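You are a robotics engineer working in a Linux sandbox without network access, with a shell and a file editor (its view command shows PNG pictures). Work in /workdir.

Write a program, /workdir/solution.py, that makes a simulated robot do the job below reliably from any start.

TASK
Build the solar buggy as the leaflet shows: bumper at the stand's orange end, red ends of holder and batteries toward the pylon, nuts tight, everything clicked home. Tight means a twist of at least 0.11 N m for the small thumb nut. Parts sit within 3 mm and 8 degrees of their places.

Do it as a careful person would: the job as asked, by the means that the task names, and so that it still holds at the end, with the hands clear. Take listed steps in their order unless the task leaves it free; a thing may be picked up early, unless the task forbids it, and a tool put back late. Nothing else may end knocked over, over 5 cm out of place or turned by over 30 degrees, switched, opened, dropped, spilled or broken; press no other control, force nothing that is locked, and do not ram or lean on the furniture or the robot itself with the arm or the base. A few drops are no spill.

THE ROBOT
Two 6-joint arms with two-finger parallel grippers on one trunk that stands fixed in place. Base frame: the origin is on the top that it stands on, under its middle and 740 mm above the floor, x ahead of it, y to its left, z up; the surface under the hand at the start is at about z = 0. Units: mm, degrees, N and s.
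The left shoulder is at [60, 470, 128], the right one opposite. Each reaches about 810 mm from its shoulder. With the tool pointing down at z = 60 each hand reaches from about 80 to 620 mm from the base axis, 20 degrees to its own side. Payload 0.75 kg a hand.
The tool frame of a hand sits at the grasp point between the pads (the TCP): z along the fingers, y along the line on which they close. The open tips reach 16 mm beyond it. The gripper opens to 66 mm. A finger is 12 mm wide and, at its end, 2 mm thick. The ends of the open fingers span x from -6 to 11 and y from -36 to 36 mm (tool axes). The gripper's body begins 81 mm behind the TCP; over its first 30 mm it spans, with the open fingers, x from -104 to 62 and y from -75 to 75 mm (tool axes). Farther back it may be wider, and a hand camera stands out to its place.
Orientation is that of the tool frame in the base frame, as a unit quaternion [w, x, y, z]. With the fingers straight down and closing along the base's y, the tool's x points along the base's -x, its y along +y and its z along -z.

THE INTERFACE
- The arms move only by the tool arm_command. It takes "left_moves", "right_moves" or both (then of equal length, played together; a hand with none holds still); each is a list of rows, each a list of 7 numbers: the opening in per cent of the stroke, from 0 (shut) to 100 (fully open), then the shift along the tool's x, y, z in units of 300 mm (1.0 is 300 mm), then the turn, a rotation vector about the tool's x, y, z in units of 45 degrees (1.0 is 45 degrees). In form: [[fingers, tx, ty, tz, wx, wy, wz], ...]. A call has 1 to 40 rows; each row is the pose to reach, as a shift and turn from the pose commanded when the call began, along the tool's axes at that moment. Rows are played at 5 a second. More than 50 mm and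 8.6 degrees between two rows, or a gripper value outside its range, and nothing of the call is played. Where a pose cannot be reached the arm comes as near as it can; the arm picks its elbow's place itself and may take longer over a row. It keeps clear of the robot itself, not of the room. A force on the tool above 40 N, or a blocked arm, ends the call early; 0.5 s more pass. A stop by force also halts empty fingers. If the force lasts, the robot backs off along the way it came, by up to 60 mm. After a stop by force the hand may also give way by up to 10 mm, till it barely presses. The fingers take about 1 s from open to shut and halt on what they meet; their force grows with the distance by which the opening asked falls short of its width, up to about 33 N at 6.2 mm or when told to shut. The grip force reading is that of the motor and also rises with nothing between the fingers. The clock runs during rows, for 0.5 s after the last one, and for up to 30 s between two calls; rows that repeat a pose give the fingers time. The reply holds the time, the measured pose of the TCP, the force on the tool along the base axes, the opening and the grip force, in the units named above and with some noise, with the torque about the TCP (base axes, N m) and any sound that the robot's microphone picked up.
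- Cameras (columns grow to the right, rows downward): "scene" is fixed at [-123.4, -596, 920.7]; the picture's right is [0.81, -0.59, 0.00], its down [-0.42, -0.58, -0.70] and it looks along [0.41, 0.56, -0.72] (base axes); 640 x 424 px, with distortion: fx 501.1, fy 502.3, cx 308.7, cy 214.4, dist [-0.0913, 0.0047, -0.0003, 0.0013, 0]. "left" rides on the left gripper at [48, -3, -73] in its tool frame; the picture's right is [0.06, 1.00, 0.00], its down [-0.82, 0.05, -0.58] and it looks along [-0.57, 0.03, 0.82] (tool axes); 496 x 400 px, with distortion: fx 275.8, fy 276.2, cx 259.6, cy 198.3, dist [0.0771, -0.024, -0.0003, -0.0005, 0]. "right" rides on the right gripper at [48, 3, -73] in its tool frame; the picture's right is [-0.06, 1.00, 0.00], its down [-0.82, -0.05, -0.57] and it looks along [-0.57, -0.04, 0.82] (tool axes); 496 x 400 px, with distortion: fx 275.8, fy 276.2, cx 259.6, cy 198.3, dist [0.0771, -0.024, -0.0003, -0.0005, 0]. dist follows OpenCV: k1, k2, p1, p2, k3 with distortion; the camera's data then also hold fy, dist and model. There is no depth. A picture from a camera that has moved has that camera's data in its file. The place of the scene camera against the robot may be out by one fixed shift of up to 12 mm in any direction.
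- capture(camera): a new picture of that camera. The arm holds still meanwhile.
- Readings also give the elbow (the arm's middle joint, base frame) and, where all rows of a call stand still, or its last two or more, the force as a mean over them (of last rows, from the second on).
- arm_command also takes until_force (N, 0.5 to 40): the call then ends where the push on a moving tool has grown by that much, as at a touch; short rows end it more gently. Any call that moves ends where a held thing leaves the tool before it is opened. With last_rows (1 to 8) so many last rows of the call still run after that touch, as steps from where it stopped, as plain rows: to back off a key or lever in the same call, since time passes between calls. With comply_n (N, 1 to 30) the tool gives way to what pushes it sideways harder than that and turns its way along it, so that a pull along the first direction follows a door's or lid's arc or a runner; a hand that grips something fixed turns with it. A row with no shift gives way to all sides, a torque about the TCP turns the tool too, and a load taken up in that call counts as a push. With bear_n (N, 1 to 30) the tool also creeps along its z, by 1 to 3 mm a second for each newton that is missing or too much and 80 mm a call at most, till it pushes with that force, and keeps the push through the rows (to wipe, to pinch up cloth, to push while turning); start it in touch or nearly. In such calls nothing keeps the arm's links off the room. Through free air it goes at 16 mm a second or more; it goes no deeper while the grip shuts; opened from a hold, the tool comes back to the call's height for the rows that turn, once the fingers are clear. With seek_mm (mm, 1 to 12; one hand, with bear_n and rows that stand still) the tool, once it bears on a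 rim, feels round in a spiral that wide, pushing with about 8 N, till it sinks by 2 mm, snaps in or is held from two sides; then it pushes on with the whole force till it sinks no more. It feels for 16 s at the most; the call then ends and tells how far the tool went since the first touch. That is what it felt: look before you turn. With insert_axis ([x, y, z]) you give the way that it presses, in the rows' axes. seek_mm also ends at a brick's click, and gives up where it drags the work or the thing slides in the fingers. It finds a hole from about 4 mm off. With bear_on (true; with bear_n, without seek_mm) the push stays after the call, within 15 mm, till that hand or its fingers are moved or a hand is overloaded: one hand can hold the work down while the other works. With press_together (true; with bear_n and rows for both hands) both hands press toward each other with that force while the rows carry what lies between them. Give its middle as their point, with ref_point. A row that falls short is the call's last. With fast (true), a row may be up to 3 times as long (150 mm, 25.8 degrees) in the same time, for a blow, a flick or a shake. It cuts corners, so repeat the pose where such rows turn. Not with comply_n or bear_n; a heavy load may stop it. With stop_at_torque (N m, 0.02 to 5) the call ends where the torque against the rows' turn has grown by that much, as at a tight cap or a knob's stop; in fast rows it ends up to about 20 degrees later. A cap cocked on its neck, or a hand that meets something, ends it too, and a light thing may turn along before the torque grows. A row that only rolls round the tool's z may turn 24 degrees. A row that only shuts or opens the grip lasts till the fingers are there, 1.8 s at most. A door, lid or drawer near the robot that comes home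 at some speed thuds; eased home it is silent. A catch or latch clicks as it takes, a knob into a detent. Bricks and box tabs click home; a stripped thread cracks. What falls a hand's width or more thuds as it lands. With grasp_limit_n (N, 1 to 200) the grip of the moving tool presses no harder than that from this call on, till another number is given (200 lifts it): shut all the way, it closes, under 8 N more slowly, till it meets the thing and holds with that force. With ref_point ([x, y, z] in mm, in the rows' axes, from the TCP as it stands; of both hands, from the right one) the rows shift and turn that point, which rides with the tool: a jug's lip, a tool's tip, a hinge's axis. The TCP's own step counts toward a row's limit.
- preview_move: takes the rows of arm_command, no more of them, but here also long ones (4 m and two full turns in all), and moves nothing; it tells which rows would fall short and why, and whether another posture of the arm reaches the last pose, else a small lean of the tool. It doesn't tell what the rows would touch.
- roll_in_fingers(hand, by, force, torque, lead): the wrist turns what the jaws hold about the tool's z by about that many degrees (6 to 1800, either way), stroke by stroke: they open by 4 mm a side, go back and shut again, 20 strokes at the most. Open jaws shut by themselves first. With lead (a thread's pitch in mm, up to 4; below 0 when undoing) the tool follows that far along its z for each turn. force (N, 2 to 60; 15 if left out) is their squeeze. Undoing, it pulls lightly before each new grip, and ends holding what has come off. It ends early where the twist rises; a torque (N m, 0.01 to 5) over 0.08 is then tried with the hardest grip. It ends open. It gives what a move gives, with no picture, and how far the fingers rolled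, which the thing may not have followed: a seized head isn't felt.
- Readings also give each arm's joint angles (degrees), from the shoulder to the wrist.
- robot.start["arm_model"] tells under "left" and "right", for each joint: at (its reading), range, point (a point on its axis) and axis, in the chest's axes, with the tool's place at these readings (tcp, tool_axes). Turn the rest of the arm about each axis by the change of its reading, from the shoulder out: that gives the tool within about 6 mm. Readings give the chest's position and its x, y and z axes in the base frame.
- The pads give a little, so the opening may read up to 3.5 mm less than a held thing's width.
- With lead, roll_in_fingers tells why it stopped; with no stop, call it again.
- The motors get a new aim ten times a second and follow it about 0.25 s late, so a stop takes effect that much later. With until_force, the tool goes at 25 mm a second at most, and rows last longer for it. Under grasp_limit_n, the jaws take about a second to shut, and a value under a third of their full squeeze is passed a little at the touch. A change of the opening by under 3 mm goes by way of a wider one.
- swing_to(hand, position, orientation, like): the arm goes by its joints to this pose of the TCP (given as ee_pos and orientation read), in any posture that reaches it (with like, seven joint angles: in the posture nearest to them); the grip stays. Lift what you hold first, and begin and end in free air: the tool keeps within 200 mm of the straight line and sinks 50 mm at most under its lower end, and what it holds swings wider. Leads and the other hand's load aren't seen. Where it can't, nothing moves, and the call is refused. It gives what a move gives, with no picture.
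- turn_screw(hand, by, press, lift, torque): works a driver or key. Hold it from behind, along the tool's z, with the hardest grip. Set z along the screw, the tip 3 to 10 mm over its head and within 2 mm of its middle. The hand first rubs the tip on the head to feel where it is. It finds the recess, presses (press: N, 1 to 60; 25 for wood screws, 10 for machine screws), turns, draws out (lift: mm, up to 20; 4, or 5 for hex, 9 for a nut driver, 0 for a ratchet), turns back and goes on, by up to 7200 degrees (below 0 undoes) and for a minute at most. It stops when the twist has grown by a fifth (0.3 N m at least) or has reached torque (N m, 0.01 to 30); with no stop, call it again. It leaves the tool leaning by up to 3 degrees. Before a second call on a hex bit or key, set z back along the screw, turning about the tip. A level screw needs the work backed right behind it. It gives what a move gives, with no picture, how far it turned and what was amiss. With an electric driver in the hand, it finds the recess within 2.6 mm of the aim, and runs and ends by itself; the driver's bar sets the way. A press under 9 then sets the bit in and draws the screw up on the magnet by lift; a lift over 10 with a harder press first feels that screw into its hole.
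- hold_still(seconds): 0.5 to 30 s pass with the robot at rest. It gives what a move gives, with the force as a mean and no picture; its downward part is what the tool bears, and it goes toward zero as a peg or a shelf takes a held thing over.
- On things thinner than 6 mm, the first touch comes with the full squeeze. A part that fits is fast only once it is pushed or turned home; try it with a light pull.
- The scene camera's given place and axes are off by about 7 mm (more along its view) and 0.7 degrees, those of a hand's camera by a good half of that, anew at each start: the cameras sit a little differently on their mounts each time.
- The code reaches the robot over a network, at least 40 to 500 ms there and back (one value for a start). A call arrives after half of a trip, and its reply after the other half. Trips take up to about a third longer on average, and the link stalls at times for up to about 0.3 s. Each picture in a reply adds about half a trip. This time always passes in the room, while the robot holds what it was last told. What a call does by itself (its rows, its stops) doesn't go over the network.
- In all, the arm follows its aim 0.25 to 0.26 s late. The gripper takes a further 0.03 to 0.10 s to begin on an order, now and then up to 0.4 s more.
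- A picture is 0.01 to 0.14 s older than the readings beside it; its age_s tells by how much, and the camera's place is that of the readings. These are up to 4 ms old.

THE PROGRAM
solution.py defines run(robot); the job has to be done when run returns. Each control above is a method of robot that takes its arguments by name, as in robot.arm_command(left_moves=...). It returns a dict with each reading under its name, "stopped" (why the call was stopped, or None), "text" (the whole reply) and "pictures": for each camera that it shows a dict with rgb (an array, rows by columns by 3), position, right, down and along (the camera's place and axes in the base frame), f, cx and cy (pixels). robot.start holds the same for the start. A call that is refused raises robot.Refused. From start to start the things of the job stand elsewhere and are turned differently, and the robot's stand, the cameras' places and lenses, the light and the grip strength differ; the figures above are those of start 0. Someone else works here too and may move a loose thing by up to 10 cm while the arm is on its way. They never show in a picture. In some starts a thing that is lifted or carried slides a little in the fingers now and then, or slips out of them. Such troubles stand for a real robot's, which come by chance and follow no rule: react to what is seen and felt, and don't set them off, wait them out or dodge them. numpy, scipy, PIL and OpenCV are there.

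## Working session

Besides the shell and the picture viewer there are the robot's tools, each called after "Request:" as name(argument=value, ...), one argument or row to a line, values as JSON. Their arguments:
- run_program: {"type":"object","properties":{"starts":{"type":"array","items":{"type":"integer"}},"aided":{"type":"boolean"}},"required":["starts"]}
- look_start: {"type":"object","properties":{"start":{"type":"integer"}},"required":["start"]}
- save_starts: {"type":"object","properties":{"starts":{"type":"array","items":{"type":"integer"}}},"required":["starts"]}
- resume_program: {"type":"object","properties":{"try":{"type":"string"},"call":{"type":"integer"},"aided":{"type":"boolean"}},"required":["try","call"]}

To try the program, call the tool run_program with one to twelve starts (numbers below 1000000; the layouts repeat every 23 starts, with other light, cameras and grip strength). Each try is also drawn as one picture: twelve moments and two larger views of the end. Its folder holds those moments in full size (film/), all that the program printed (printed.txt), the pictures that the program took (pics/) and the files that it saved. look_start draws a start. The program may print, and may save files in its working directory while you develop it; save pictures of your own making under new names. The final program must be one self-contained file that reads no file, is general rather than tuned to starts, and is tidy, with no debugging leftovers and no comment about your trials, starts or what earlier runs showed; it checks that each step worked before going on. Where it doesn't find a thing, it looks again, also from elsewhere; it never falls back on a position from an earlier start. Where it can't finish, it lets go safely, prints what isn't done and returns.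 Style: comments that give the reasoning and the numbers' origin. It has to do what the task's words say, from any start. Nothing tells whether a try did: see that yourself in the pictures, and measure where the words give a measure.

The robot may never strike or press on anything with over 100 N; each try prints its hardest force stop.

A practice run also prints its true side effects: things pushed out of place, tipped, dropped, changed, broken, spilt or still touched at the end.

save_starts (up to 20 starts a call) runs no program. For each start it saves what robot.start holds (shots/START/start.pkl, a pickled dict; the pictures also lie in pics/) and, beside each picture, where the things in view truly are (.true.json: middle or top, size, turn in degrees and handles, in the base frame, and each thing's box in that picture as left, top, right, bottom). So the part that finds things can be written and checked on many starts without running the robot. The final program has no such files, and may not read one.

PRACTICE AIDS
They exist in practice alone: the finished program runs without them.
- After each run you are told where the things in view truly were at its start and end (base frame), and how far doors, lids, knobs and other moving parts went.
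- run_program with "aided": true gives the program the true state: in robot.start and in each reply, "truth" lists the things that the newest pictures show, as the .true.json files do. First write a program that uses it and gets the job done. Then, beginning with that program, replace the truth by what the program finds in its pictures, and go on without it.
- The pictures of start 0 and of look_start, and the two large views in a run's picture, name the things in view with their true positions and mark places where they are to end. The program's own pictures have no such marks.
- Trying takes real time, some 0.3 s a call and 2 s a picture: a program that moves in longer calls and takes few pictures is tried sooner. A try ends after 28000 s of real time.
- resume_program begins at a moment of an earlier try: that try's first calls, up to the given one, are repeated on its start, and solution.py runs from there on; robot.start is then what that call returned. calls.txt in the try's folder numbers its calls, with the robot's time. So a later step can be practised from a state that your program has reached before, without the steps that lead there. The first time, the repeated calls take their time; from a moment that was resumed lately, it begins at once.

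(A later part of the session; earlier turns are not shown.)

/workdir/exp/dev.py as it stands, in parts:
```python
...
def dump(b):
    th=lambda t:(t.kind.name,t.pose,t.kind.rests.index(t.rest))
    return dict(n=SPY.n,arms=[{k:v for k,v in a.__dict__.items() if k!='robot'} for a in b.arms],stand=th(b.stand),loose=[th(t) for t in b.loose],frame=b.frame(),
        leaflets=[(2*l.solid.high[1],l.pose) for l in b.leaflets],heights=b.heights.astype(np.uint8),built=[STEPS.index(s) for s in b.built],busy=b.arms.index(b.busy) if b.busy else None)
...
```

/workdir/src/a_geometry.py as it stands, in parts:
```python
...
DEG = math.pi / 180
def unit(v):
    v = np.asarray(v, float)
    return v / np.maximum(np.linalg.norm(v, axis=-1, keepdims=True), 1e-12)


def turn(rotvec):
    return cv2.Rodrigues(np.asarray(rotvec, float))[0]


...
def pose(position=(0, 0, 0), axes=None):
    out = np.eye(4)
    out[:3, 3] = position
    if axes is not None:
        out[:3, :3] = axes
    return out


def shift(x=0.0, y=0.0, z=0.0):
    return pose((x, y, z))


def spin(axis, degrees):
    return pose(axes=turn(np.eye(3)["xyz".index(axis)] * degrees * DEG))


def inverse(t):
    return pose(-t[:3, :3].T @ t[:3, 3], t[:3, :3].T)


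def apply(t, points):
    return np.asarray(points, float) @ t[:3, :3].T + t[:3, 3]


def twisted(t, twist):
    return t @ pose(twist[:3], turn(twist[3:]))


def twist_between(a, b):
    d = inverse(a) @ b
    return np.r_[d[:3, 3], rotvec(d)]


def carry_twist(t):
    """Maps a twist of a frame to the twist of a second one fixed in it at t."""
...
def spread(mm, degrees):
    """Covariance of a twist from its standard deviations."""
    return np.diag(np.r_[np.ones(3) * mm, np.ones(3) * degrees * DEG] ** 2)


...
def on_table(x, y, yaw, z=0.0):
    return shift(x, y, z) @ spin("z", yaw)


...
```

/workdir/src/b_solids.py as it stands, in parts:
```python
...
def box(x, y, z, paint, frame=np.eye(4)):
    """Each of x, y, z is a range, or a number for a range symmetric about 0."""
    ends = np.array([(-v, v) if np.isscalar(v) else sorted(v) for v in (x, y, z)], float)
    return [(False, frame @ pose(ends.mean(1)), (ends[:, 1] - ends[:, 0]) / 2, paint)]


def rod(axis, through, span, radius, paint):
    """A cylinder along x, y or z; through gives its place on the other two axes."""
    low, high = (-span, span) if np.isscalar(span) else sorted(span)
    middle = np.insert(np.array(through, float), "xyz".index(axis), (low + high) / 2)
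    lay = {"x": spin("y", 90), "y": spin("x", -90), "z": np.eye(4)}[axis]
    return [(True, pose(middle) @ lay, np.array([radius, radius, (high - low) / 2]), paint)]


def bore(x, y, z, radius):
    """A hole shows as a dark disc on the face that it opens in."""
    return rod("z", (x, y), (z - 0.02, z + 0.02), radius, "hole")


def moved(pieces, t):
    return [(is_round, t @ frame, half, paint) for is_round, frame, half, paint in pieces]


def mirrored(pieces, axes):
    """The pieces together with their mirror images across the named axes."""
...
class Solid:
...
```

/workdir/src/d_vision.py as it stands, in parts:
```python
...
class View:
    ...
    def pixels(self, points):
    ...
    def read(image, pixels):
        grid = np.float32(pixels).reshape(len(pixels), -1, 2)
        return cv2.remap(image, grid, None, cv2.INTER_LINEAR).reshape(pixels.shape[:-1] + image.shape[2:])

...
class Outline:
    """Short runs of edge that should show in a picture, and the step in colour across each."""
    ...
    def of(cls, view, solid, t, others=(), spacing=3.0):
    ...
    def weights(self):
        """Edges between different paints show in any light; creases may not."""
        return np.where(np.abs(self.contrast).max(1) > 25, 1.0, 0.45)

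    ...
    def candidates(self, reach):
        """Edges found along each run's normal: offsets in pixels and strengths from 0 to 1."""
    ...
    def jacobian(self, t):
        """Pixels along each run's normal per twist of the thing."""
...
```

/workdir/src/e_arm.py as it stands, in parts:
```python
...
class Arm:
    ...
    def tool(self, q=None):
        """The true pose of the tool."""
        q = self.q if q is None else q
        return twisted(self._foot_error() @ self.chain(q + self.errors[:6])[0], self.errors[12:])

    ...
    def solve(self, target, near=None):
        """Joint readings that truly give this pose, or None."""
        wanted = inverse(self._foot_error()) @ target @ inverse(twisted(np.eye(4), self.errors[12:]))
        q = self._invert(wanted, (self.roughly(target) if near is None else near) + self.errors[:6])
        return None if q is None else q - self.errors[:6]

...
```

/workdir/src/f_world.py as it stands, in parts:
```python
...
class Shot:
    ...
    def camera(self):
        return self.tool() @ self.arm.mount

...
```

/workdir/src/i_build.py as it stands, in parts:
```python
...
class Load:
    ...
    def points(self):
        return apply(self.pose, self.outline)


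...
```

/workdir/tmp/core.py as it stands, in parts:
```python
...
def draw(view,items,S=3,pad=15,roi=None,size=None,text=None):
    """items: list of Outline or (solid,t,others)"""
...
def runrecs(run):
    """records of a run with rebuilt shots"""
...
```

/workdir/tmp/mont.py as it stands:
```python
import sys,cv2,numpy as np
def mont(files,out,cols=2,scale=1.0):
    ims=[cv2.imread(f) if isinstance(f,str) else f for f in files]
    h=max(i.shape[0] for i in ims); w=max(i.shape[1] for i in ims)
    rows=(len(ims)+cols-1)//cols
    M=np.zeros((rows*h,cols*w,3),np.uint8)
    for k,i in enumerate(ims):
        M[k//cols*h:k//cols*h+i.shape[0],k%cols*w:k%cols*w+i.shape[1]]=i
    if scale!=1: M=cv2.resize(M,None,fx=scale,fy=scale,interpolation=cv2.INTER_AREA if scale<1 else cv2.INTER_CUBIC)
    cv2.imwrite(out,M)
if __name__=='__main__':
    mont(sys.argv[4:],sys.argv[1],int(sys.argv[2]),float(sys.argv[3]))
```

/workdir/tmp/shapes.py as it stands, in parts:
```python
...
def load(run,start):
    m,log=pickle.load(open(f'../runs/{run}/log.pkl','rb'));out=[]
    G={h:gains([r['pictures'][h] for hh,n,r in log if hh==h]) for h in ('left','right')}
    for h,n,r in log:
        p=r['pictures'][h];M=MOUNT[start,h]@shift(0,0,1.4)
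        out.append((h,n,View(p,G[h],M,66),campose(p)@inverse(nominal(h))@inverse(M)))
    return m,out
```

View /workdir/tmp/m.png

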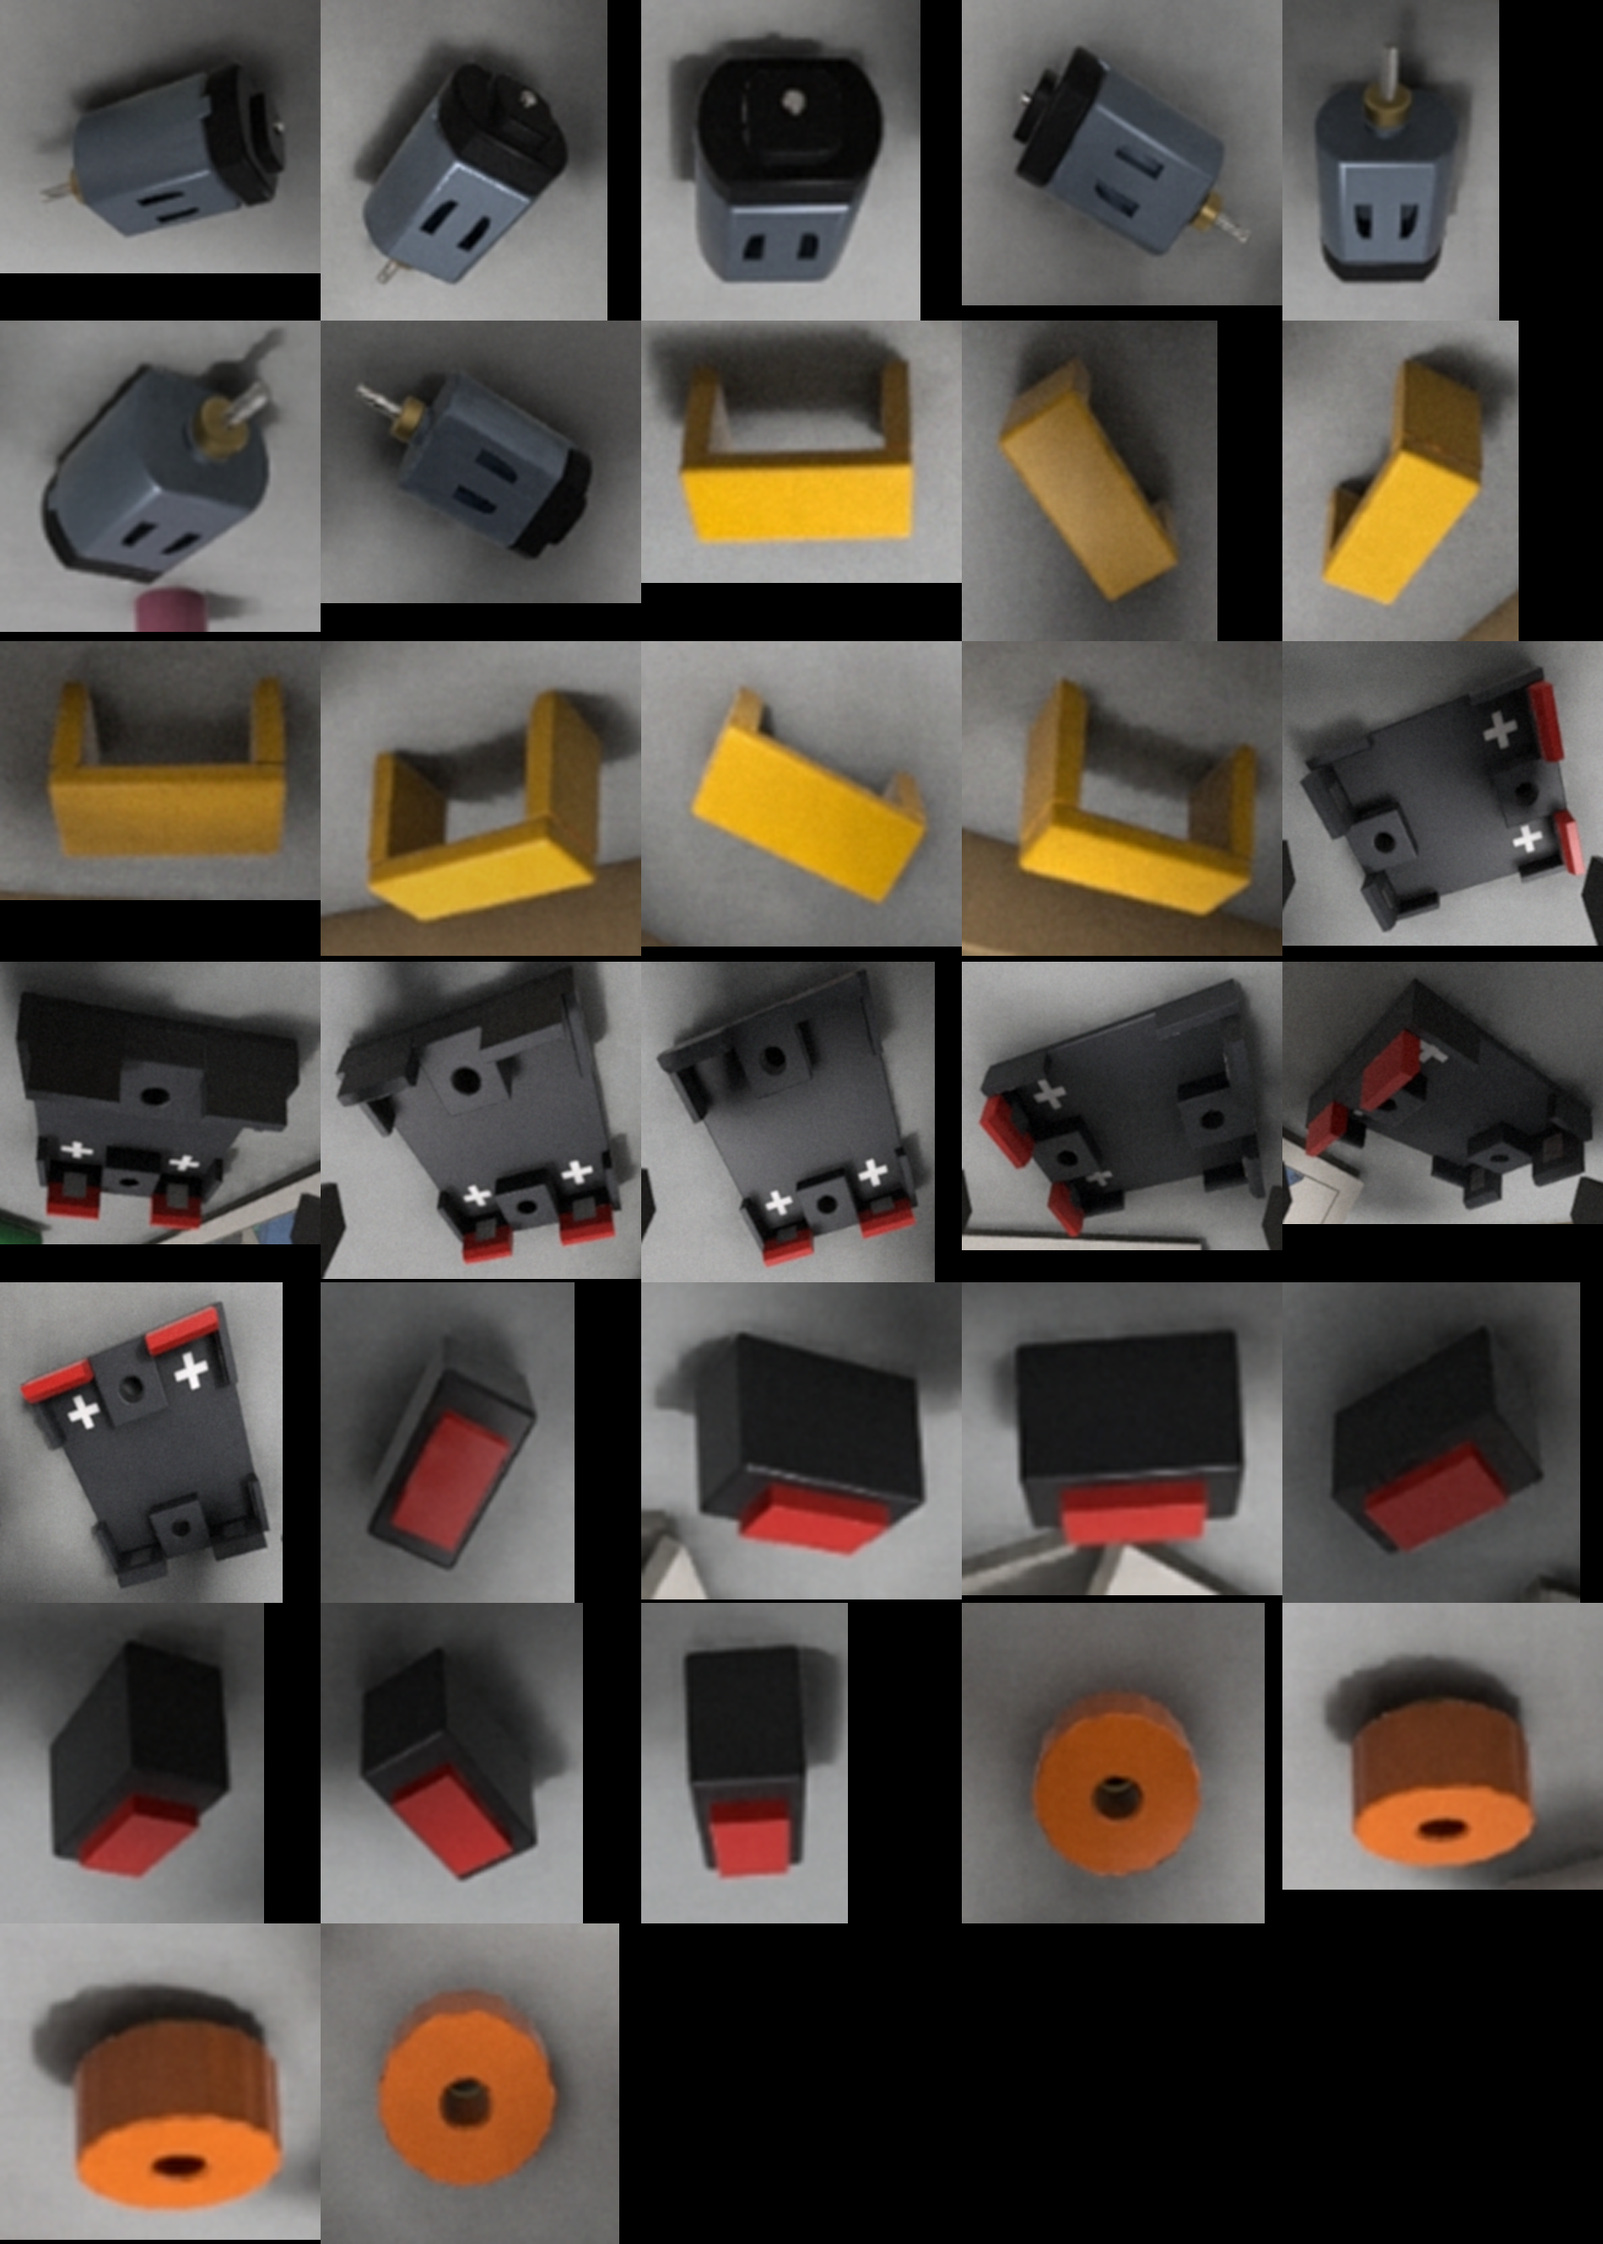

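```bash
cd /workdir/tmp && cat > sh2.py <<'EOF'
from core import *
class P(dict):
    __getattr__=dict.__getitem__
def ring(x,hx,hy,w,z,paint):
    return moved(mirrored(box((hx-w,hx),hy,z,paint),'x')+mirrored(box(hx-w,(hy-w,hy),z,paint),'y'),shift(x))
def chassis(p):
    o=box(116,29,(0,p.t),'teal')+box((p.o0,p.o1),p.oy,(p.t,p.t+.04),'orange')
    o+=mirrored(rod('z',(p.bx,p.by),(p.t,p.bz),p.br,'teal')+box((p.r0,p.r1),(p.ry,29),(p.t,p.rz),'teal')+box((p.c0,p.c1),(p.cy0,p.cy1),(p.t,p.t+.04),'orange'),'y')
    for ax in (p.af,p.ar):
        o+=moved(mirrored(box((p.k0,p.k1),(p.ky0,p.ky1),(p.t,p.kz),'teal'),'xy')+box(p.k0,(p.ky0,p.ky1),(p.t,p.kb),'teal')+box(p.k0,(-p.ky0,-p.ky1),(p.t,p.kb),'teal')+rod('z',(p.px,p.py),(p.kz,p.pz),p.pr,'teal')+rod('z',(-p.px,-p.py),(p.kz,p.pz),p.pr,'teal'),shift(ax))
    o+=ring(p.sx,p.shx,p.shy,p.sw,(p.t,p.sz),'teal')+ring(p.yx,p.yhx,p.yhy,p.yw,(p.t,p.yz),'teal')
    o+=moved(mirrored(rod('z',(p.hx,0),(p.t,p.hz),p.hr,'teal')+rod('z',(p.post,0),(p.t,p.tz),p.postr,'teal')+rod('z',(p.post,0),(p.tz,55),p.postr,'steel'),'x'),shift(p.mid))
    return o
def stand(p):
    o=box((-p.L,p.ox),p.W,(0,p.h),'wood')+box((p.ox,p.L),p.W,(0,p.h),'orange')
    for s,c in ((1,'orange'),(-1,'grey')):
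        o+=box((s*p.e0,s*p.e1),p.y1,(p.h,p.h2),c)+mirrored(box((s*p.r0,s*p.e0),(p.y0,p.y1),(p.h,p.h2),c),'y')+box((s*p.L,s*p.tx),p.ty,(0,2),'steel')
    return o
def buggy(p): return chassis(p)+moved(stand(P({k[2:]:v for k,v in p.items() if k[:2]=='S_'})),shift(p.dx,p.dy,-20)@spin('z',p.da))
def axle(p):
    return moved(rod('y',(0,0),p.sl,p.sr,'yellow')+rod('y',(0,0),p.h0,p.ar,'steel')+mirrored(rod('y',(0,0),(p.w0,p.w1),p.R,'black')+rod('y',(0,0),(p.w0-.05,p.w1+.05),p.hr,'yellow')+rod('y',(0,0),(p.h0,p.w0),p.h1,'yellow'),'y'),shift(z=21.7))
def switch(p): return box(p.x,p.y,(0,p.z),'black')+box(p.rx,p.ry,(p.z,p.rz),'red')
def holder(p):
    o=box(p.x,p.y,(0,p.t),'black')+mirrored(box((p.b0,p.x),p.by,(p.t,p.bz),'black')+bore(p.hx,0,p.bz,p.r),'x')
    o+=mirrored(box((p.s0,p.x),(p.sy,p.y),(p.t,p.sz),'black')+box((p.e0,p.x),(p.ey0,p.ey1),(p.t,p.rz0),'black'),'xy')
    o+=mirrored(box((p.e0,p.x),(p.ey0,p.ey1),(p.rz0,p.ez),'black')+box((-p.r0,-p.r1),(p.ey0,p.ey1),(p.rz0,p.rz),'red')+box((p.px-p.pl,p.px+p.pl),(p.py-p.pw,p.py+p.pw),(p.t,p.t+.04),'white')+box((p.px-p.pw,p.px+p.pw),(p.py-p.pl,p.py+p.pl),(p.t,p.t+.04),'white'),'y')
    return o
def battery(p): return rod('x',(0,p.r),(p.a,p.b),p.r,'green')+rod('x',(0,p.r),(p.c,p.a),p.r,'red')
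def spacer(p): return rod('z',(0,0),(0,p.z),p.r,'pink')+bore(0,0,p.z,p.hr)
def nut(p): return rod('z',(0,0),(0,p.z),p.r,'orange')+bore(0,0,p.z,p.hr)
def panel(p):
    o=box(p.x,p.y,(0,p.z),'black')+mirrored(bore(p.hx,0,p.z,p.r),'x')+box(p.cx,p.cy,(p.z,p.cz),'cell')
    return o+mirrored(box((p.l0-p.lw,p.l0+p.lw),(1,p.cy-1),(p.cz,p.cz+.06),'white')+box((p.l1-p.lw,p.l1+p.lw),(1,p.cy-1),(p.cz,p.cz+.06),'white'),'xy')
def motor(p):
    o=[]
    for a,b,c in ((p.x0,p.x1,'slate'),(p.x1,p.x2,'black')):
        o+=box((a,b),p.fy,(0,15),c)+mirrored(rod('x',(p.w-p.r,7.5),(a,b),p.r,c),'y')
    return o+box((p.x2,p.x3),p.ky,(p.kz0,p.kz1),'black')+rod('x',(0,7.5),(p.b1,p.x0),p.br,'slate')+rod('x',(0,7.5),(p.b0,p.b1),p.br,'brass')+rod('x',(0,7.5),(p.s0,p.b0),p.sr,'white')+mirrored(box((p.v0,p.v1),(p.vy0,p.vy1),(15,15.04),'hole'),'y')
def clip(p): return box(p.x,p.y,(p.z0,p.z),'yellow')+mirrored(box(p.x,(p.y0,p.y),(0,p.z0),'yellow'),'y')
def pylon(p):
    return box(p.fx,p.fy,(0,p.fz),'pale')+box(p.cx,p.cy,(p.fz,p.p0),'pale')+box(p.px,p.py,(p.p0,p.p1),'white')+mirrored(box((p.ax,p.px),(p.ay,p.py),(p.p1,p.az),'white')+box((p.bx,p.px),(p.by,p.ay),(p.p1,p.bz),'white'),'xy')
PAR=dict(
 buggy=P(t=3.5,o0=100.3,o1=114.3,oy=28,bx=107.4,by=16,bz=11.4,br=2.2,r0=-38.7,r1=33.7,ry=26.4,rz=10,c0=-55.8,c1=51.7,cy0=8.8,cy1=11.3,af=85.8,ar=-96.2,k0=2.8,k1=11.9,ky0=20,ky1=28,kz=17,kb=8,px=8,py=24,pz=21,pr=1.8,sx=60.1,shx=8.3,shy=13.5,sw=2.2,yw=2.2,sz=7.5,yx=-68.2,yhx=12.3,yhy=14.7,yz=10,hx=20,hz=10,hr=2.2,post=42,postr=2.5,tz=41,mid=-2.5,
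   S_L=119.2,S_W=32.2,S_h=20,S_ox=90.8,S_e0=117.3,S_e1=119.4,S_y0=30.1,S_y1=32.2,S_h2=26.2,S_r0=60,S_tx=132,S_ty=7.6,dx=0,dy=0,da=0),
 axle=P(sl=19.3,sr=5.3,w0=36,w1=45.5,ar=1.7,R=21.7,hr=15.5,h0=33,h1=3),switch=P(x=6,y=11,z=15,rx=4.2,ry=7.2,rz=18),
 holder=P(x=29.5,y=25,t=2,b0=13,by=7.5,bz=9,hx=20,r=2.8,s0=13,e0=26.6,sy=22.9,sz=9,ey0=7.5,ey1=22.5,ez=17.5,r0=26.6,r1=29.5,rz0=11,rz=17.7,px=-18,py=15,pl=4.2,pw=1.2),
 battery=P(b=25,a=-15,c=-24,r=7.1),spacer=P(r=7,hr=3,z=36),nut=P(z=12,hr=2.8,r=10.5),panel=P(x=52,y=28,z=2.5,hx=42,r=3,cx=33.5,cy=25,cz=3,l0=8.5,l1=25.6,lw=.6),
 motor=P(x0=-10.9,x1=9.9,x2=15,x3=17,ky=5,kz0=3,kz1=12,fy=6,r=7.5,w=10,b0=-16,b1=-13,br=2.9,s0=-23,sr=1,v0=-2,v1=5,vy0=1.7,vy1=3.7),clip=P(x=6.3,y=14.1,y0=10.5,z0=17,z=19.5),
 pylon=P(fx=9.4,fy=12.4,fz=6.5,cx=6.8,cy=8,p0=59.3,p1=61,px=15.8,py=13.8,ax=6.5,ay=10.6,az=67,bx=13.4,by=5.5,bz=67))
for p in PAR.values(): p.update(X=0,Y=0,A=0)
if os.path.exists('par2.pkl'):
    for k,v in pickle.load(open('par2.pkl','rb')).items(): PAR.setdefault(k,P()).update({a:b for a,b in v.items() if a in PAR[k]})
def save(): pickle.dump({k:dict(v) for k,v in PAR.items()},open('par2.pkl','wb'))
def model(n,p=None):
    p=p or PAR[n];return Solid(moved(globals()[n](p),on_table(p.X,p.Y,p.A)))
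def shapefit(name,obs,fixed=(),its=(4,3,3,2,2,1.5,1.5,1,1,1),sig=1.5):
    """obs: list of [view,T,prior,cov,others]"""
    par=PAR[name];keys=[k for k in par if k not in fixed];v0=np.array([par[k] for k in keys],float)
    sg=np.array([10 if k in 'XYA' else sig for k in keys])
    for wd in its:
        S=model(name);Sd=[model(name,P({**par,k:par[k]+.01})) for k in keys];nk=len(keys)
        n=nk+6*len(obs);H=np.zeros((n,n));b=np.zeros(n);Q=[]
        for gi,ob in enumerate(obs):
            view,T,pr,C,others=ob;o=Outline.of(view,S,T,others,2.0);pt=o.points[:,1]
            loc=np.einsum('mij,nmi->nmj',S.frames[:,:3,:3],pt[:,None]-S.frames[:,:3,3]);u=loc/S.halves
            e=abs(abs(loc)-S.halves);out=np.maximum(abs(loc)-S.halves,0).sum(2)
            d=np.where(S.round,abs(np.hypot(loc[...,0],loc[...,1])-S.halves[:,0]),np.sort(e,2)[...,:2].sum(2))+out
            pc=d.argmin(1);u=u[np.arange(len(pt)),pc]
            Jp=o.jacobian(T)
            Js=np.array([((np.einsum('nij,nj->ni',s.frames[pc,:3,:3],u*s.halves[pc])+s.frames[pc,:3,3]-pt)*Jp[:,:3]).sum(1)/.01 for s in Sd]).T
            off,st=o.candidates(2*wd+1);near=st*np.exp(-.5*(off/wd)**2);tot=near.sum(1);w=o.weights()*tot/(tot+.25)*1;r=(near*off).sum(1)/(tot+1e-9)
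            Q.append(o.weights()@near.max(1)/o.weights().sum())
            idx=np.r_[:nk,nk+6*gi+np.arange(6)];Jm=np.c_[Js,Jp];H[np.ix_(idx,idx)]+=Jm.T*w@Jm;b[idx]+=Jm.T@(w*r)
            K=np.linalg.inv(C);i6=idx[-6:];H[np.ix_(i6,i6)]+=K;b[i6]+=K@twist_between(T,pr)
        H[:nk,:nk]+=np.diag(1/sg**2);b[:nk]+=(v0-np.array([par[k] for k in keys]))/sg**2
        d=np.linalg.solve(H,b)
        for k,x in zip(keys,d):par[k]+=x
        for gi,ob in enumerate(obs):ob[1]=twisted(ob[1],d[nk+6*gi:][:6])
    sd=np.sqrt(np.diag(np.linalg.inv(H)))
    print(name,np.array(Q),' '.join(f'{k}={par[k]:.1f}'+('?' if s>.3 else '') for k,s in zip(keys,sd)),flush=True)
    tw=np.array([twist_between(o[2],o[1]) for o in obs]);print('   shot offsets mean',tw[:,:3].mean(0),'sd',tw[:,:3].std(0),tw[:,3:].std(0)/DEG)
def observations(R,name):
    obs=[]
    for r in R:
        if r.get('name')==name:
            s=r['shot'];T=inverse(s.camera())@r['thing'];c=carry_twist(inverse(s.tool())@r['thing']);obs.append([s.view,T,T,c@spread(0.7,0.25)@c.T,[]])
    return obs
if __name__=='__main__':
    b,R=runrecs('015');ims=[]
    FIX=dict(buggy=['S_h'],battery=['b'],motor=['x2'],pylon=['az'],axle=[])
    for name in sys.argv[1:]:
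        obs=observations(R,name);shapefit(name,obs,FIX.get(name,()))
        pickle.dump([o[1] for o in obs],open(f'T_{name}.pkl','wb'))
        ims+=[draw(o[0],[(model(name),o[1])],size=380) for o in obs[:5]]
    save();mont(ims,'m.png',5)
EOF
export OMP_NUM_THREADS=1 OPENBLAS_NUM_THREADS=1; python3 sh2.py buggy motor clip holder switch nut battery spacer; python3 sh2.py pylon panel axle holder
```

```text
buggy [0.76 0.78 0.72 0.79 0.79 0.8  0.76 0.76 0.78 0.82 0.78 0.75 0.74 0.7  0.76 0.72 0.77 0.7  0.72 0.73 0.68] t=3.7 o0=100.1 o1=114.4 oy=28.1 bx=107.4 by=16.0 bz=13.0 br=2.3 r0=-36.2 r1=31.1 ry=26.3 rz=11.5 c0=-60.4 c1=51.9 cy0=8.8 cy1=11.3 af=85.4 ar=-96.6 k0=3.0 k1=11.9 ky0=20.1 ky1=28.1 kz=17.6 kb=8.3 px=8.0 py=24.0 pz=23.2 pr=1.8 sx=60.2 shx=8.5 shy=13.7 sw=0.9 yw=1.3 sz=9.1 yx=-68.6 yhx=12.6 yhy=14.9 yz=11.5 hx=20.0 hz=11.1 hr=2.3 post=41.9 postr=2.5 tz=41.9 mid=-2.6 S_L=119.5 S_W=32.5 S_ox=90.4 S_e0=117.4 S_e1=119.5 S_y0=30.6 S_y1=32.6 S_h2=25.7 S_r0=60.0 S_tx=132.4 S_ty=7.8 dx=-0.1 dy=-0.3 da=0.0 X=-0.3 Y=-0.5 A=0.1
   shot offsets mean [-0.02  0.14  0.11] sd [0.5  0.31 0.43] [0.2  0.17 0.1 ]
motor [0.67 0.72 0.63 0.79 0.73 0.71 0.71] x0=-9.7 x1=10.3 x3=17.4 ky=4.3 kz0=2.6 kz1=12.3 fy=6.8 r=7.5 w=9.8 b0=-14.3 b1=-11.6 br=3.0 s0=-21.2 sr=0.9 v0=-2.3? v1=4.4? vy0=1.7? vy1=4.1 X=-1.3 Y=-1.0 A=-0.3
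   shot offsets mean [-0.04  0.02 -0.27] sd [0.31 0.31 0.15] [0.05 0.06 0.09]
clip [0.61 0.59 0.59 0.56 0.53 0.65 0.56] x=5.9 y=13.4 y0=10.4 z0=17.9 z=18.6 X=-0.5 Y=0.5 A=0.6
   shot offsets mean [0.03 0.07 0.05] sd [0.32 0.42 0.39] [0.11 0.07 0.1 ]
holder [0.73 0.75 0.63 0.65 0.69 0.71 0.71] x=29.4 y=25.0 t=2.2 b0=13.2 by=7.4 bz=9.1 hx=20.1 r=2.9 s0=13.1 e0=26.0 sy=23.0 sz=9.2 ey0=7.5 ey1=22.6 ez=17.6 r0=26.1 r1=29.4 rz0=9.0 rz=17.8 px=-18.0 py=15.1 pl=4.2 pw=1.2 X=0.2 Y=0.5 A=-0.0
   shot offsets mean [-0.09  0.    0.35] sd [0.58 0.24 0.32] [0.07 0.18 0.13]
switch [0.72 0.83 0.91 0.77 0.87 0.7  0.95] x=5.8 y=10.8 z=14.6 rx=4.0 ry=7.0 rz=17.3 X=-0.3 Y=0.6 A=-0.2
   shot offsets mean [ 0.01 -0.    0.04] sd [0.28 0.17 0.13] [0.03 0.03 0.05]
nut [0.89 0.94 0.91 0.88] z=10.2 hr=2.9 r=10.6 X=-1.9? Y=-0.9? A=-0.6?
   shot offsets mean [-0.01 -0.01  1.19] sd [1.35 0.56 0.72] [0.05 0.1  0.01]
battery [0.8  0.66 0.75 0.79] a=-14.8 c=-23.2 r=7.0 X=0.1? Y=0.1? A=-0.2
   shot offsets mean [ 0.01 -0.02  0.49] sd [0.75 0.35 0.46] [0.03 0.16 0.17]
spacer [0.87 0.67 0.88] r=7.0 hr=2.9 z=35.7 X=0.2? Y=0.3? A=-0.1?
   shot offsets mean [-0.02 -0.   -0.07] sd [0.14 0.15 0.21] [0.06 0.04 0.  ]
pylon [0.56 0.63 0.66 0.6  0.62 0.69 0.67] fx=9.9 fy=11.7 fz=10.9 cx=6.6 cy=7.7 p0=59.3? p1=61.5 px=15.7 py=14.1 ax=6.4 ay=10.7 bx=13.1 by=5.6 bz=68.2 X=0.3 Y=1.3 A=-0.8
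   shot offsets mean [-0.05 -0.01 -1.17] sd [0.46 0.44 0.34] [0.11 0.12 0.04]
panel [0.71 0.74 0.79 0.69 0.68] x=52.1 y=27.8 z=3.5 hx=42.3 r=3.0 cx=33.6 cy=25.2 cz=3.8 l0=8.5 l1=25.6 lw=1.0 X=-0.5? Y=0.9? A=0.1
   shot offsets mean [-0.05 -0.06  0.08] sd [0.13 0.34 0.11] [0.13 0.06 0.14]
axle [0.66 0.73 0.77 0.73 0.74 0.69 0.72] sl=17.8 sr=6.0 w0=35.9 w1=45.3 ar=1.0 R=21.5 hr=15.0 h0=35.1 h1=1.1 X=0.3 Y=-0.4 A=-0.2
   shot offsets mean [-0.01  0.07 -0.11] sd [0.24 0.19 0.15] [0.13 0.03 0.12]
holder [0.74 0.75 0.64 0.66 0.7  0.72 0.73] x=29.4 y=25.0 t=2.2 b0=13.2 by=7.4 bz=9.1 hx=20.1 r=2.9 s0=13.1 e0=26.0 sy=23.0 sz=9.2 ey0=7.6 ey1=22.6 ez=17.6 r0=26.0 r1=29.4 rz0=9.0 rz=17.8 px=-18.0 py=15.1 pl=4.2 pw=1.2 X=0.2 Y=0.5 A=-0.0
   shot offsets mean [-0.09  0.01  0.35] sd [0.57 0.26 0.31] [0.07 0.14 0.12]
```

View /workdir/tmp/m.png

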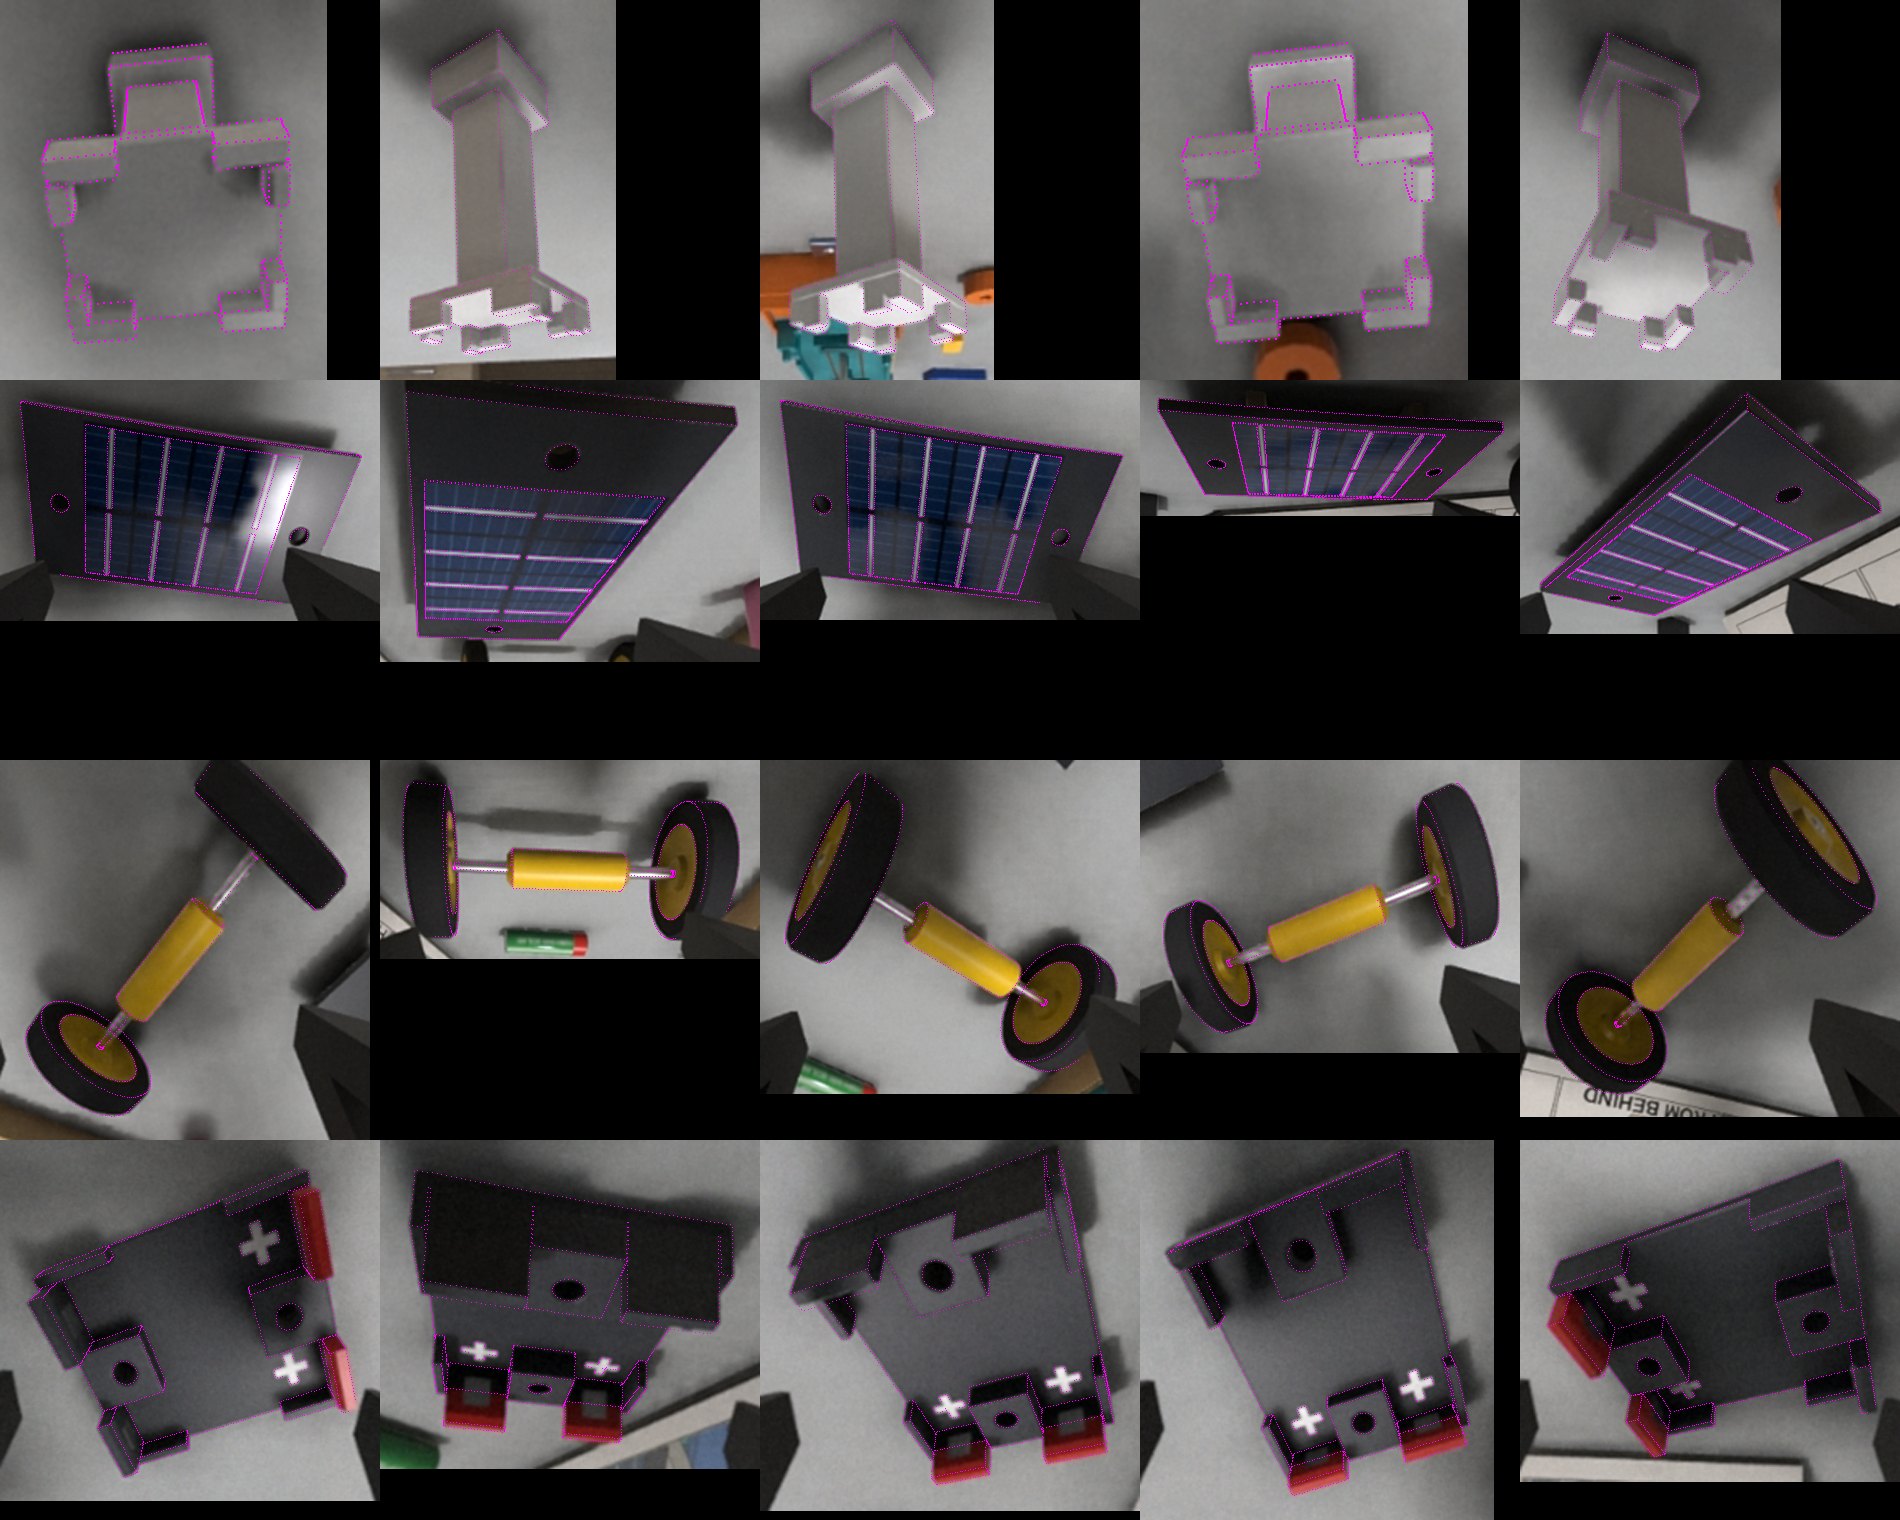

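```bash
cd /workdir/tmp && python3 - <<'EOF'
s=open('sh2.py').read()
s=s.replace("def nut(p): return rod('z',(0,0),(0,p.z),p.r,'orange')+bore(0,0,p.z,p.hr)","def nut(p): return rod('z',(0,0),(p.z0,p.z1),p.r,'orange')+bore(0,0,p.z1,p.hr)")
s=s.replace("nut=P(z=12,","nut=P(z0=3,z1=13,").replace("pylon=['az']","pylon=['bz']")
open('sh2.py','w').write(s)
import pickle
p=pickle.load(open('par2.pkl','rb'));p['clip'].update(z0=16,z=19);p['pylon'].update(bz=67,az=66,p1=60.3,p0=58,fz=9.7);p['axle'].update(ar=1.6);pickle.dump(p,open('par2.pkl','wb'))
EOF
export OMP_NUM_THREADS=1 OPENBLAS_NUM_THREADS=1; python3 sh2.py nut clip pylon; cat > y4.py <<'EOF'
from sh2 import *
b,R=runrecs('015');obs=observations(R,'buggy');TS=pickle.load(open('T_buggy.pkl','rb'));ims=[]
for X in (62,-70):
  sel=sorted(range(len(obs)),key=lambda i:np.linalg.norm(apply(TS[i],[X,0,8])))
  k=0
  for i in sel:
    v=obs[i][0];c=v.pixels(apply(TS[i],[X+np.sign(X)*8,0,8]))
    if not(70<c[0]<426 and 55<c[1]<220):continue
    roi=(int(c[0]-70),int(c[1]-55),int(c[0]+70),int(c[1]+55))
    ims+=[draw(v,[],roi=roi,size=470),draw(v,[(model('buggy'),TS[i])],roi=roi,size=470)];k+=1
    if k==2:break
mont(ims,'m.png',4)
EOF
python3 y4.py
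```

```text
nut [0.9  0.95 0.94 0.88] z0=3.3? z1=13.2? hr=2.8 r=10.3 X=-0.8? Y=-0.6? A=-0.4?
   shot offsets mean [ 0.   -0.    0.03] sd [0.11 0.08 0.19] [0.01 0.01 0.  ]
clip [0.86 0.72 0.85 0.86 0.84 0.79 0.86] x=5.8 y=13.5 y0=10.5 z0=15.5 z=18.3 X=-0.6 Y=0.6 A=0.6
   shot offsets mean [0.05 0.07 0.04] sd [0.31 0.4  0.43] [0.1  0.07 0.06]
pylon [0.6  0.72 0.71 0.63 0.72 0.75 0.73] fx=9.9 fy=11.9 fz=9.6 cx=6.6 cy=7.7 p0=57.7 p1=60.3 px=15.8 py=14.0 ax=6.5 ay=10.7 az=65.5 bx=13.1 by=5.7 X=0.2 Y=1.2 A=-0.7
   shot offsets mean [-0.02 -0.01 -0.18] sd [0.37 0.19 0.14] [0.07 0.07 0.04]
```

View /workdir/tmp/m.png

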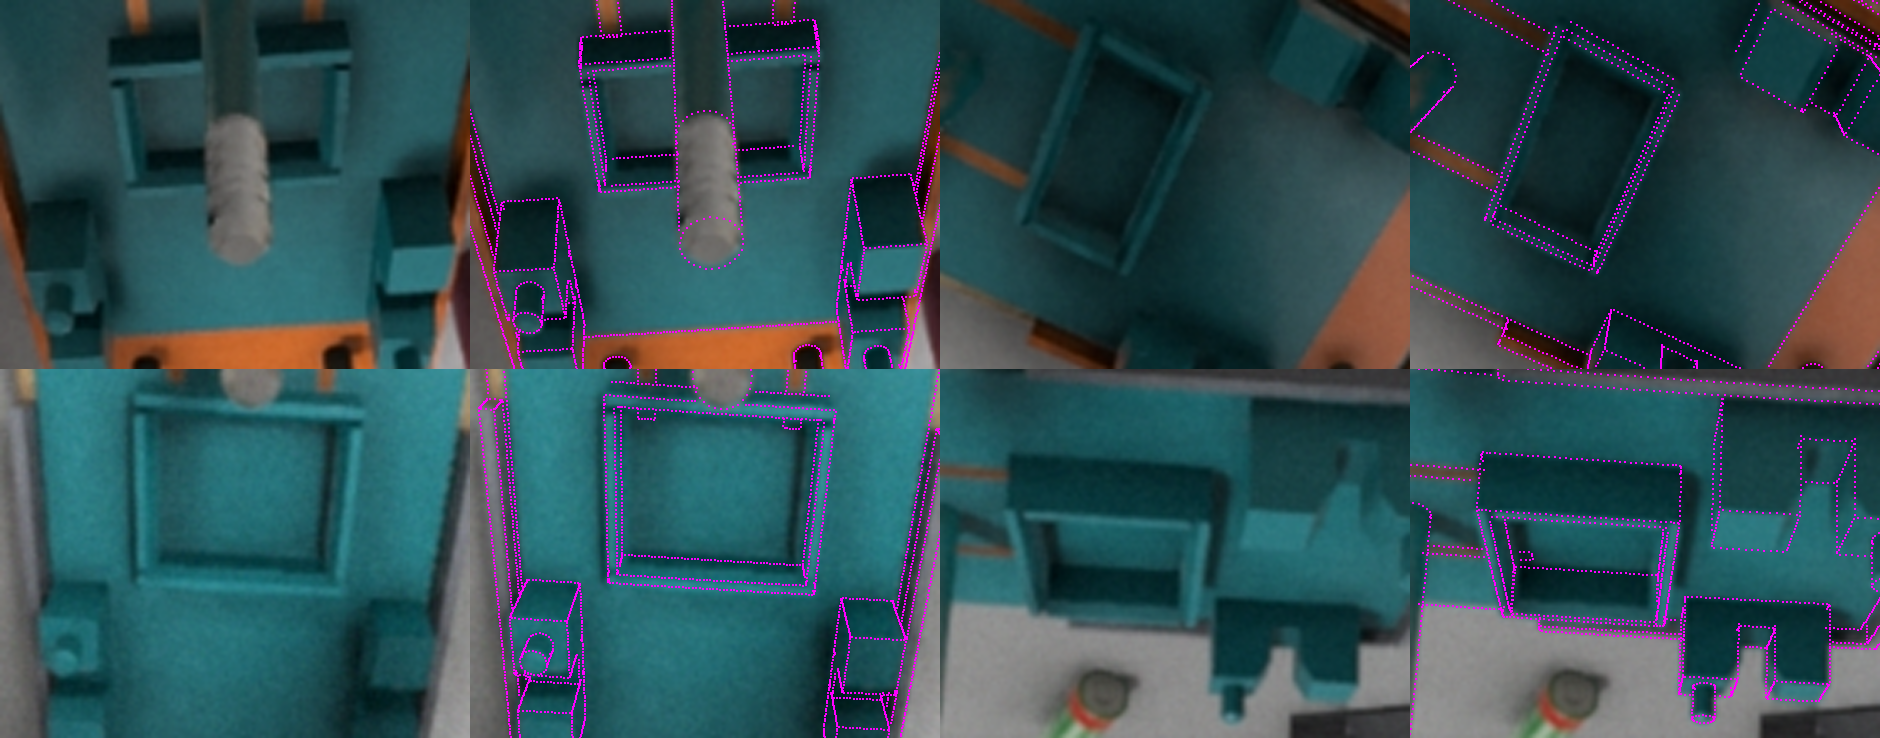

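```bash
cd /workdir/tmp && cat > y5.py <<'EOF'
import sh2
from sh2 import *
V=np.load('prop.npy');a=np.arange(-50,50,.5);zs=np.arange(0,30,.5);T=pickle.load(open('propT.pkl','rb'))
M=V.any(0);at=lambda p:tuple(((np.array(p)+50)*2).round().astype(int))
ang=np.arange(0,90);free=[np.mean([not M[at(r*np.array([np.cos(t*DEG),np.sin(t*DEG)]))] for r in (13,14,15,16,17)]) for t in ang]
g=np.angle(np.sum(np.array(free)*np.exp(4j*ang*DEG)))/4/DEG;print('gap at',g)
F=spin('z',g);c=np.array([17.5,17.5]);pts=[]
for t in (-150,-100,-70,-45,-20,5,30,55,80,105,130,150,195):
    d=np.array([np.cos(t*DEG),np.sin(t*DEG)]);r=0
    while M[at(apply(F,[*(c+d*(r+.25)),0])[:2])] and np.linalg.norm(c+d*r)>10:r+=.25
    col=V[(slice(None),)+at(apply(F,[*(c+d*(r-.75)),0])[:2])];pts.append([*(c+d*r),zs[col].mean()])
print(np.array(pts).round(1).tolist())
EOF
python3 y5.py
```

```text
gap at -44.381982939846566
[[3.4, 9.4, 5.9], [14.9, 2.5, 4.0], [22.5, 3.9, 3.0], [29.9, 5.1, 1.5], [32.5, 12.0, 2.5], [31.4, 18.7, 4.0], [29.0, 24.1, 5.0], [25.5, 29.0, 6.2], [20.4, 33.7, 7.5], [12.8, 35.1, 8.0], [7.2, 29.8, 8.2], [4.9, 24.8, 8.2], [2.0, 13.4, 7.8]]
```

```bash
cd /workdir/tmp && cat > y6.py <<'EOF'
import sh2
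from sh2 import *
O=[(8,3,5),(30,4.5,1.2),(32.6,12,2.3),(31,20,4),(26,28.5,6),(20,33.8,7.3),(14,35.3,8),(8.5,32,8.2),(5,25,8.2),(1.8,9,7.8)]
def blade(o):
    o=np.array(o);c=o.mean(0)*[0,0,0]+[17.5,18,5.3];pieces=[]
    for a,b in zip(o,o[1:]):
        x=unit(b-a);z=unit(np.cross(x,c-a));pieces+=box((0,np.linalg.norm(b-a)),(0,6.5),.5,'purple',pose(a,np.c_[x,np.cross(z,x),z]))
    return pieces+moved(rod('z',(0,0),.5,11,'purple'),pose(c,turn([-.12,.22,0])))
def propeller(p):
    bl=blade([(p[f'x{i}'],p[f'y{i}'],p[f'z{i}']) for i in range(len(O))])
    return rod('z',(0,0),(0,p.h),p.r,'purple')+rod('z',(0,0),(p.h,p.h2),p.r2,'purple')+[q for k in range(4) for q in moved(bl,spin('z',90*k))]
sh2.propeller=propeller
PAR['propeller']=P(h=9,r=9.5,h2=12,r2=6,X=0,Y=0,A=0,**{f'{c}{i}':o[j] for i,o in enumerate(O) for j,c in enumerate('xyz')})
b,R=runrecs('015');T=pickle.load(open('propT.pkl','rb'))@spin('z',-44.4)
for r in R:
    if r.get('name')=='propeller':r['thing']=T
obs=observations(R,'propeller');shapefit('propeller',obs,('A','h2','r2'),sig=.7)
mont([draw(o[0],[(model('propeller'),o[1])],size=460) for o in obs[:8]],'m.png',4)
EOF
python3 y6.py
```

```text
propeller [0.49 0.58 0.53 0.53 0.56 0.56 0.53 0.51 0.49 0.55] h=8.8 r=10.5 X=-0.3 Y=0.0 x0=9.7 y0=2.0 z0=5.5 x1=32.8 y1=5.3 z1=1.2 x2=34.1 y2=9.8 z2=2.0 x3=31.7 y3=20.0 z3=4.7 x4=27.0 y4=28.5 z4=6.7 x5=20.3 y5=34.3 z5=7.9 x6=13.6 y6=35.9 z6=8.2 x7=8.4 y7=32.6 z7=8.3 x8=4.7 y8=25.4 z8=8.4 x9=1.6 y9=10.4 z9=7.8
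   shot offsets mean [-0.05 -0.05  0.17] sd [0.34 0.33 0.23] [0.16 0.17 0.13]
```

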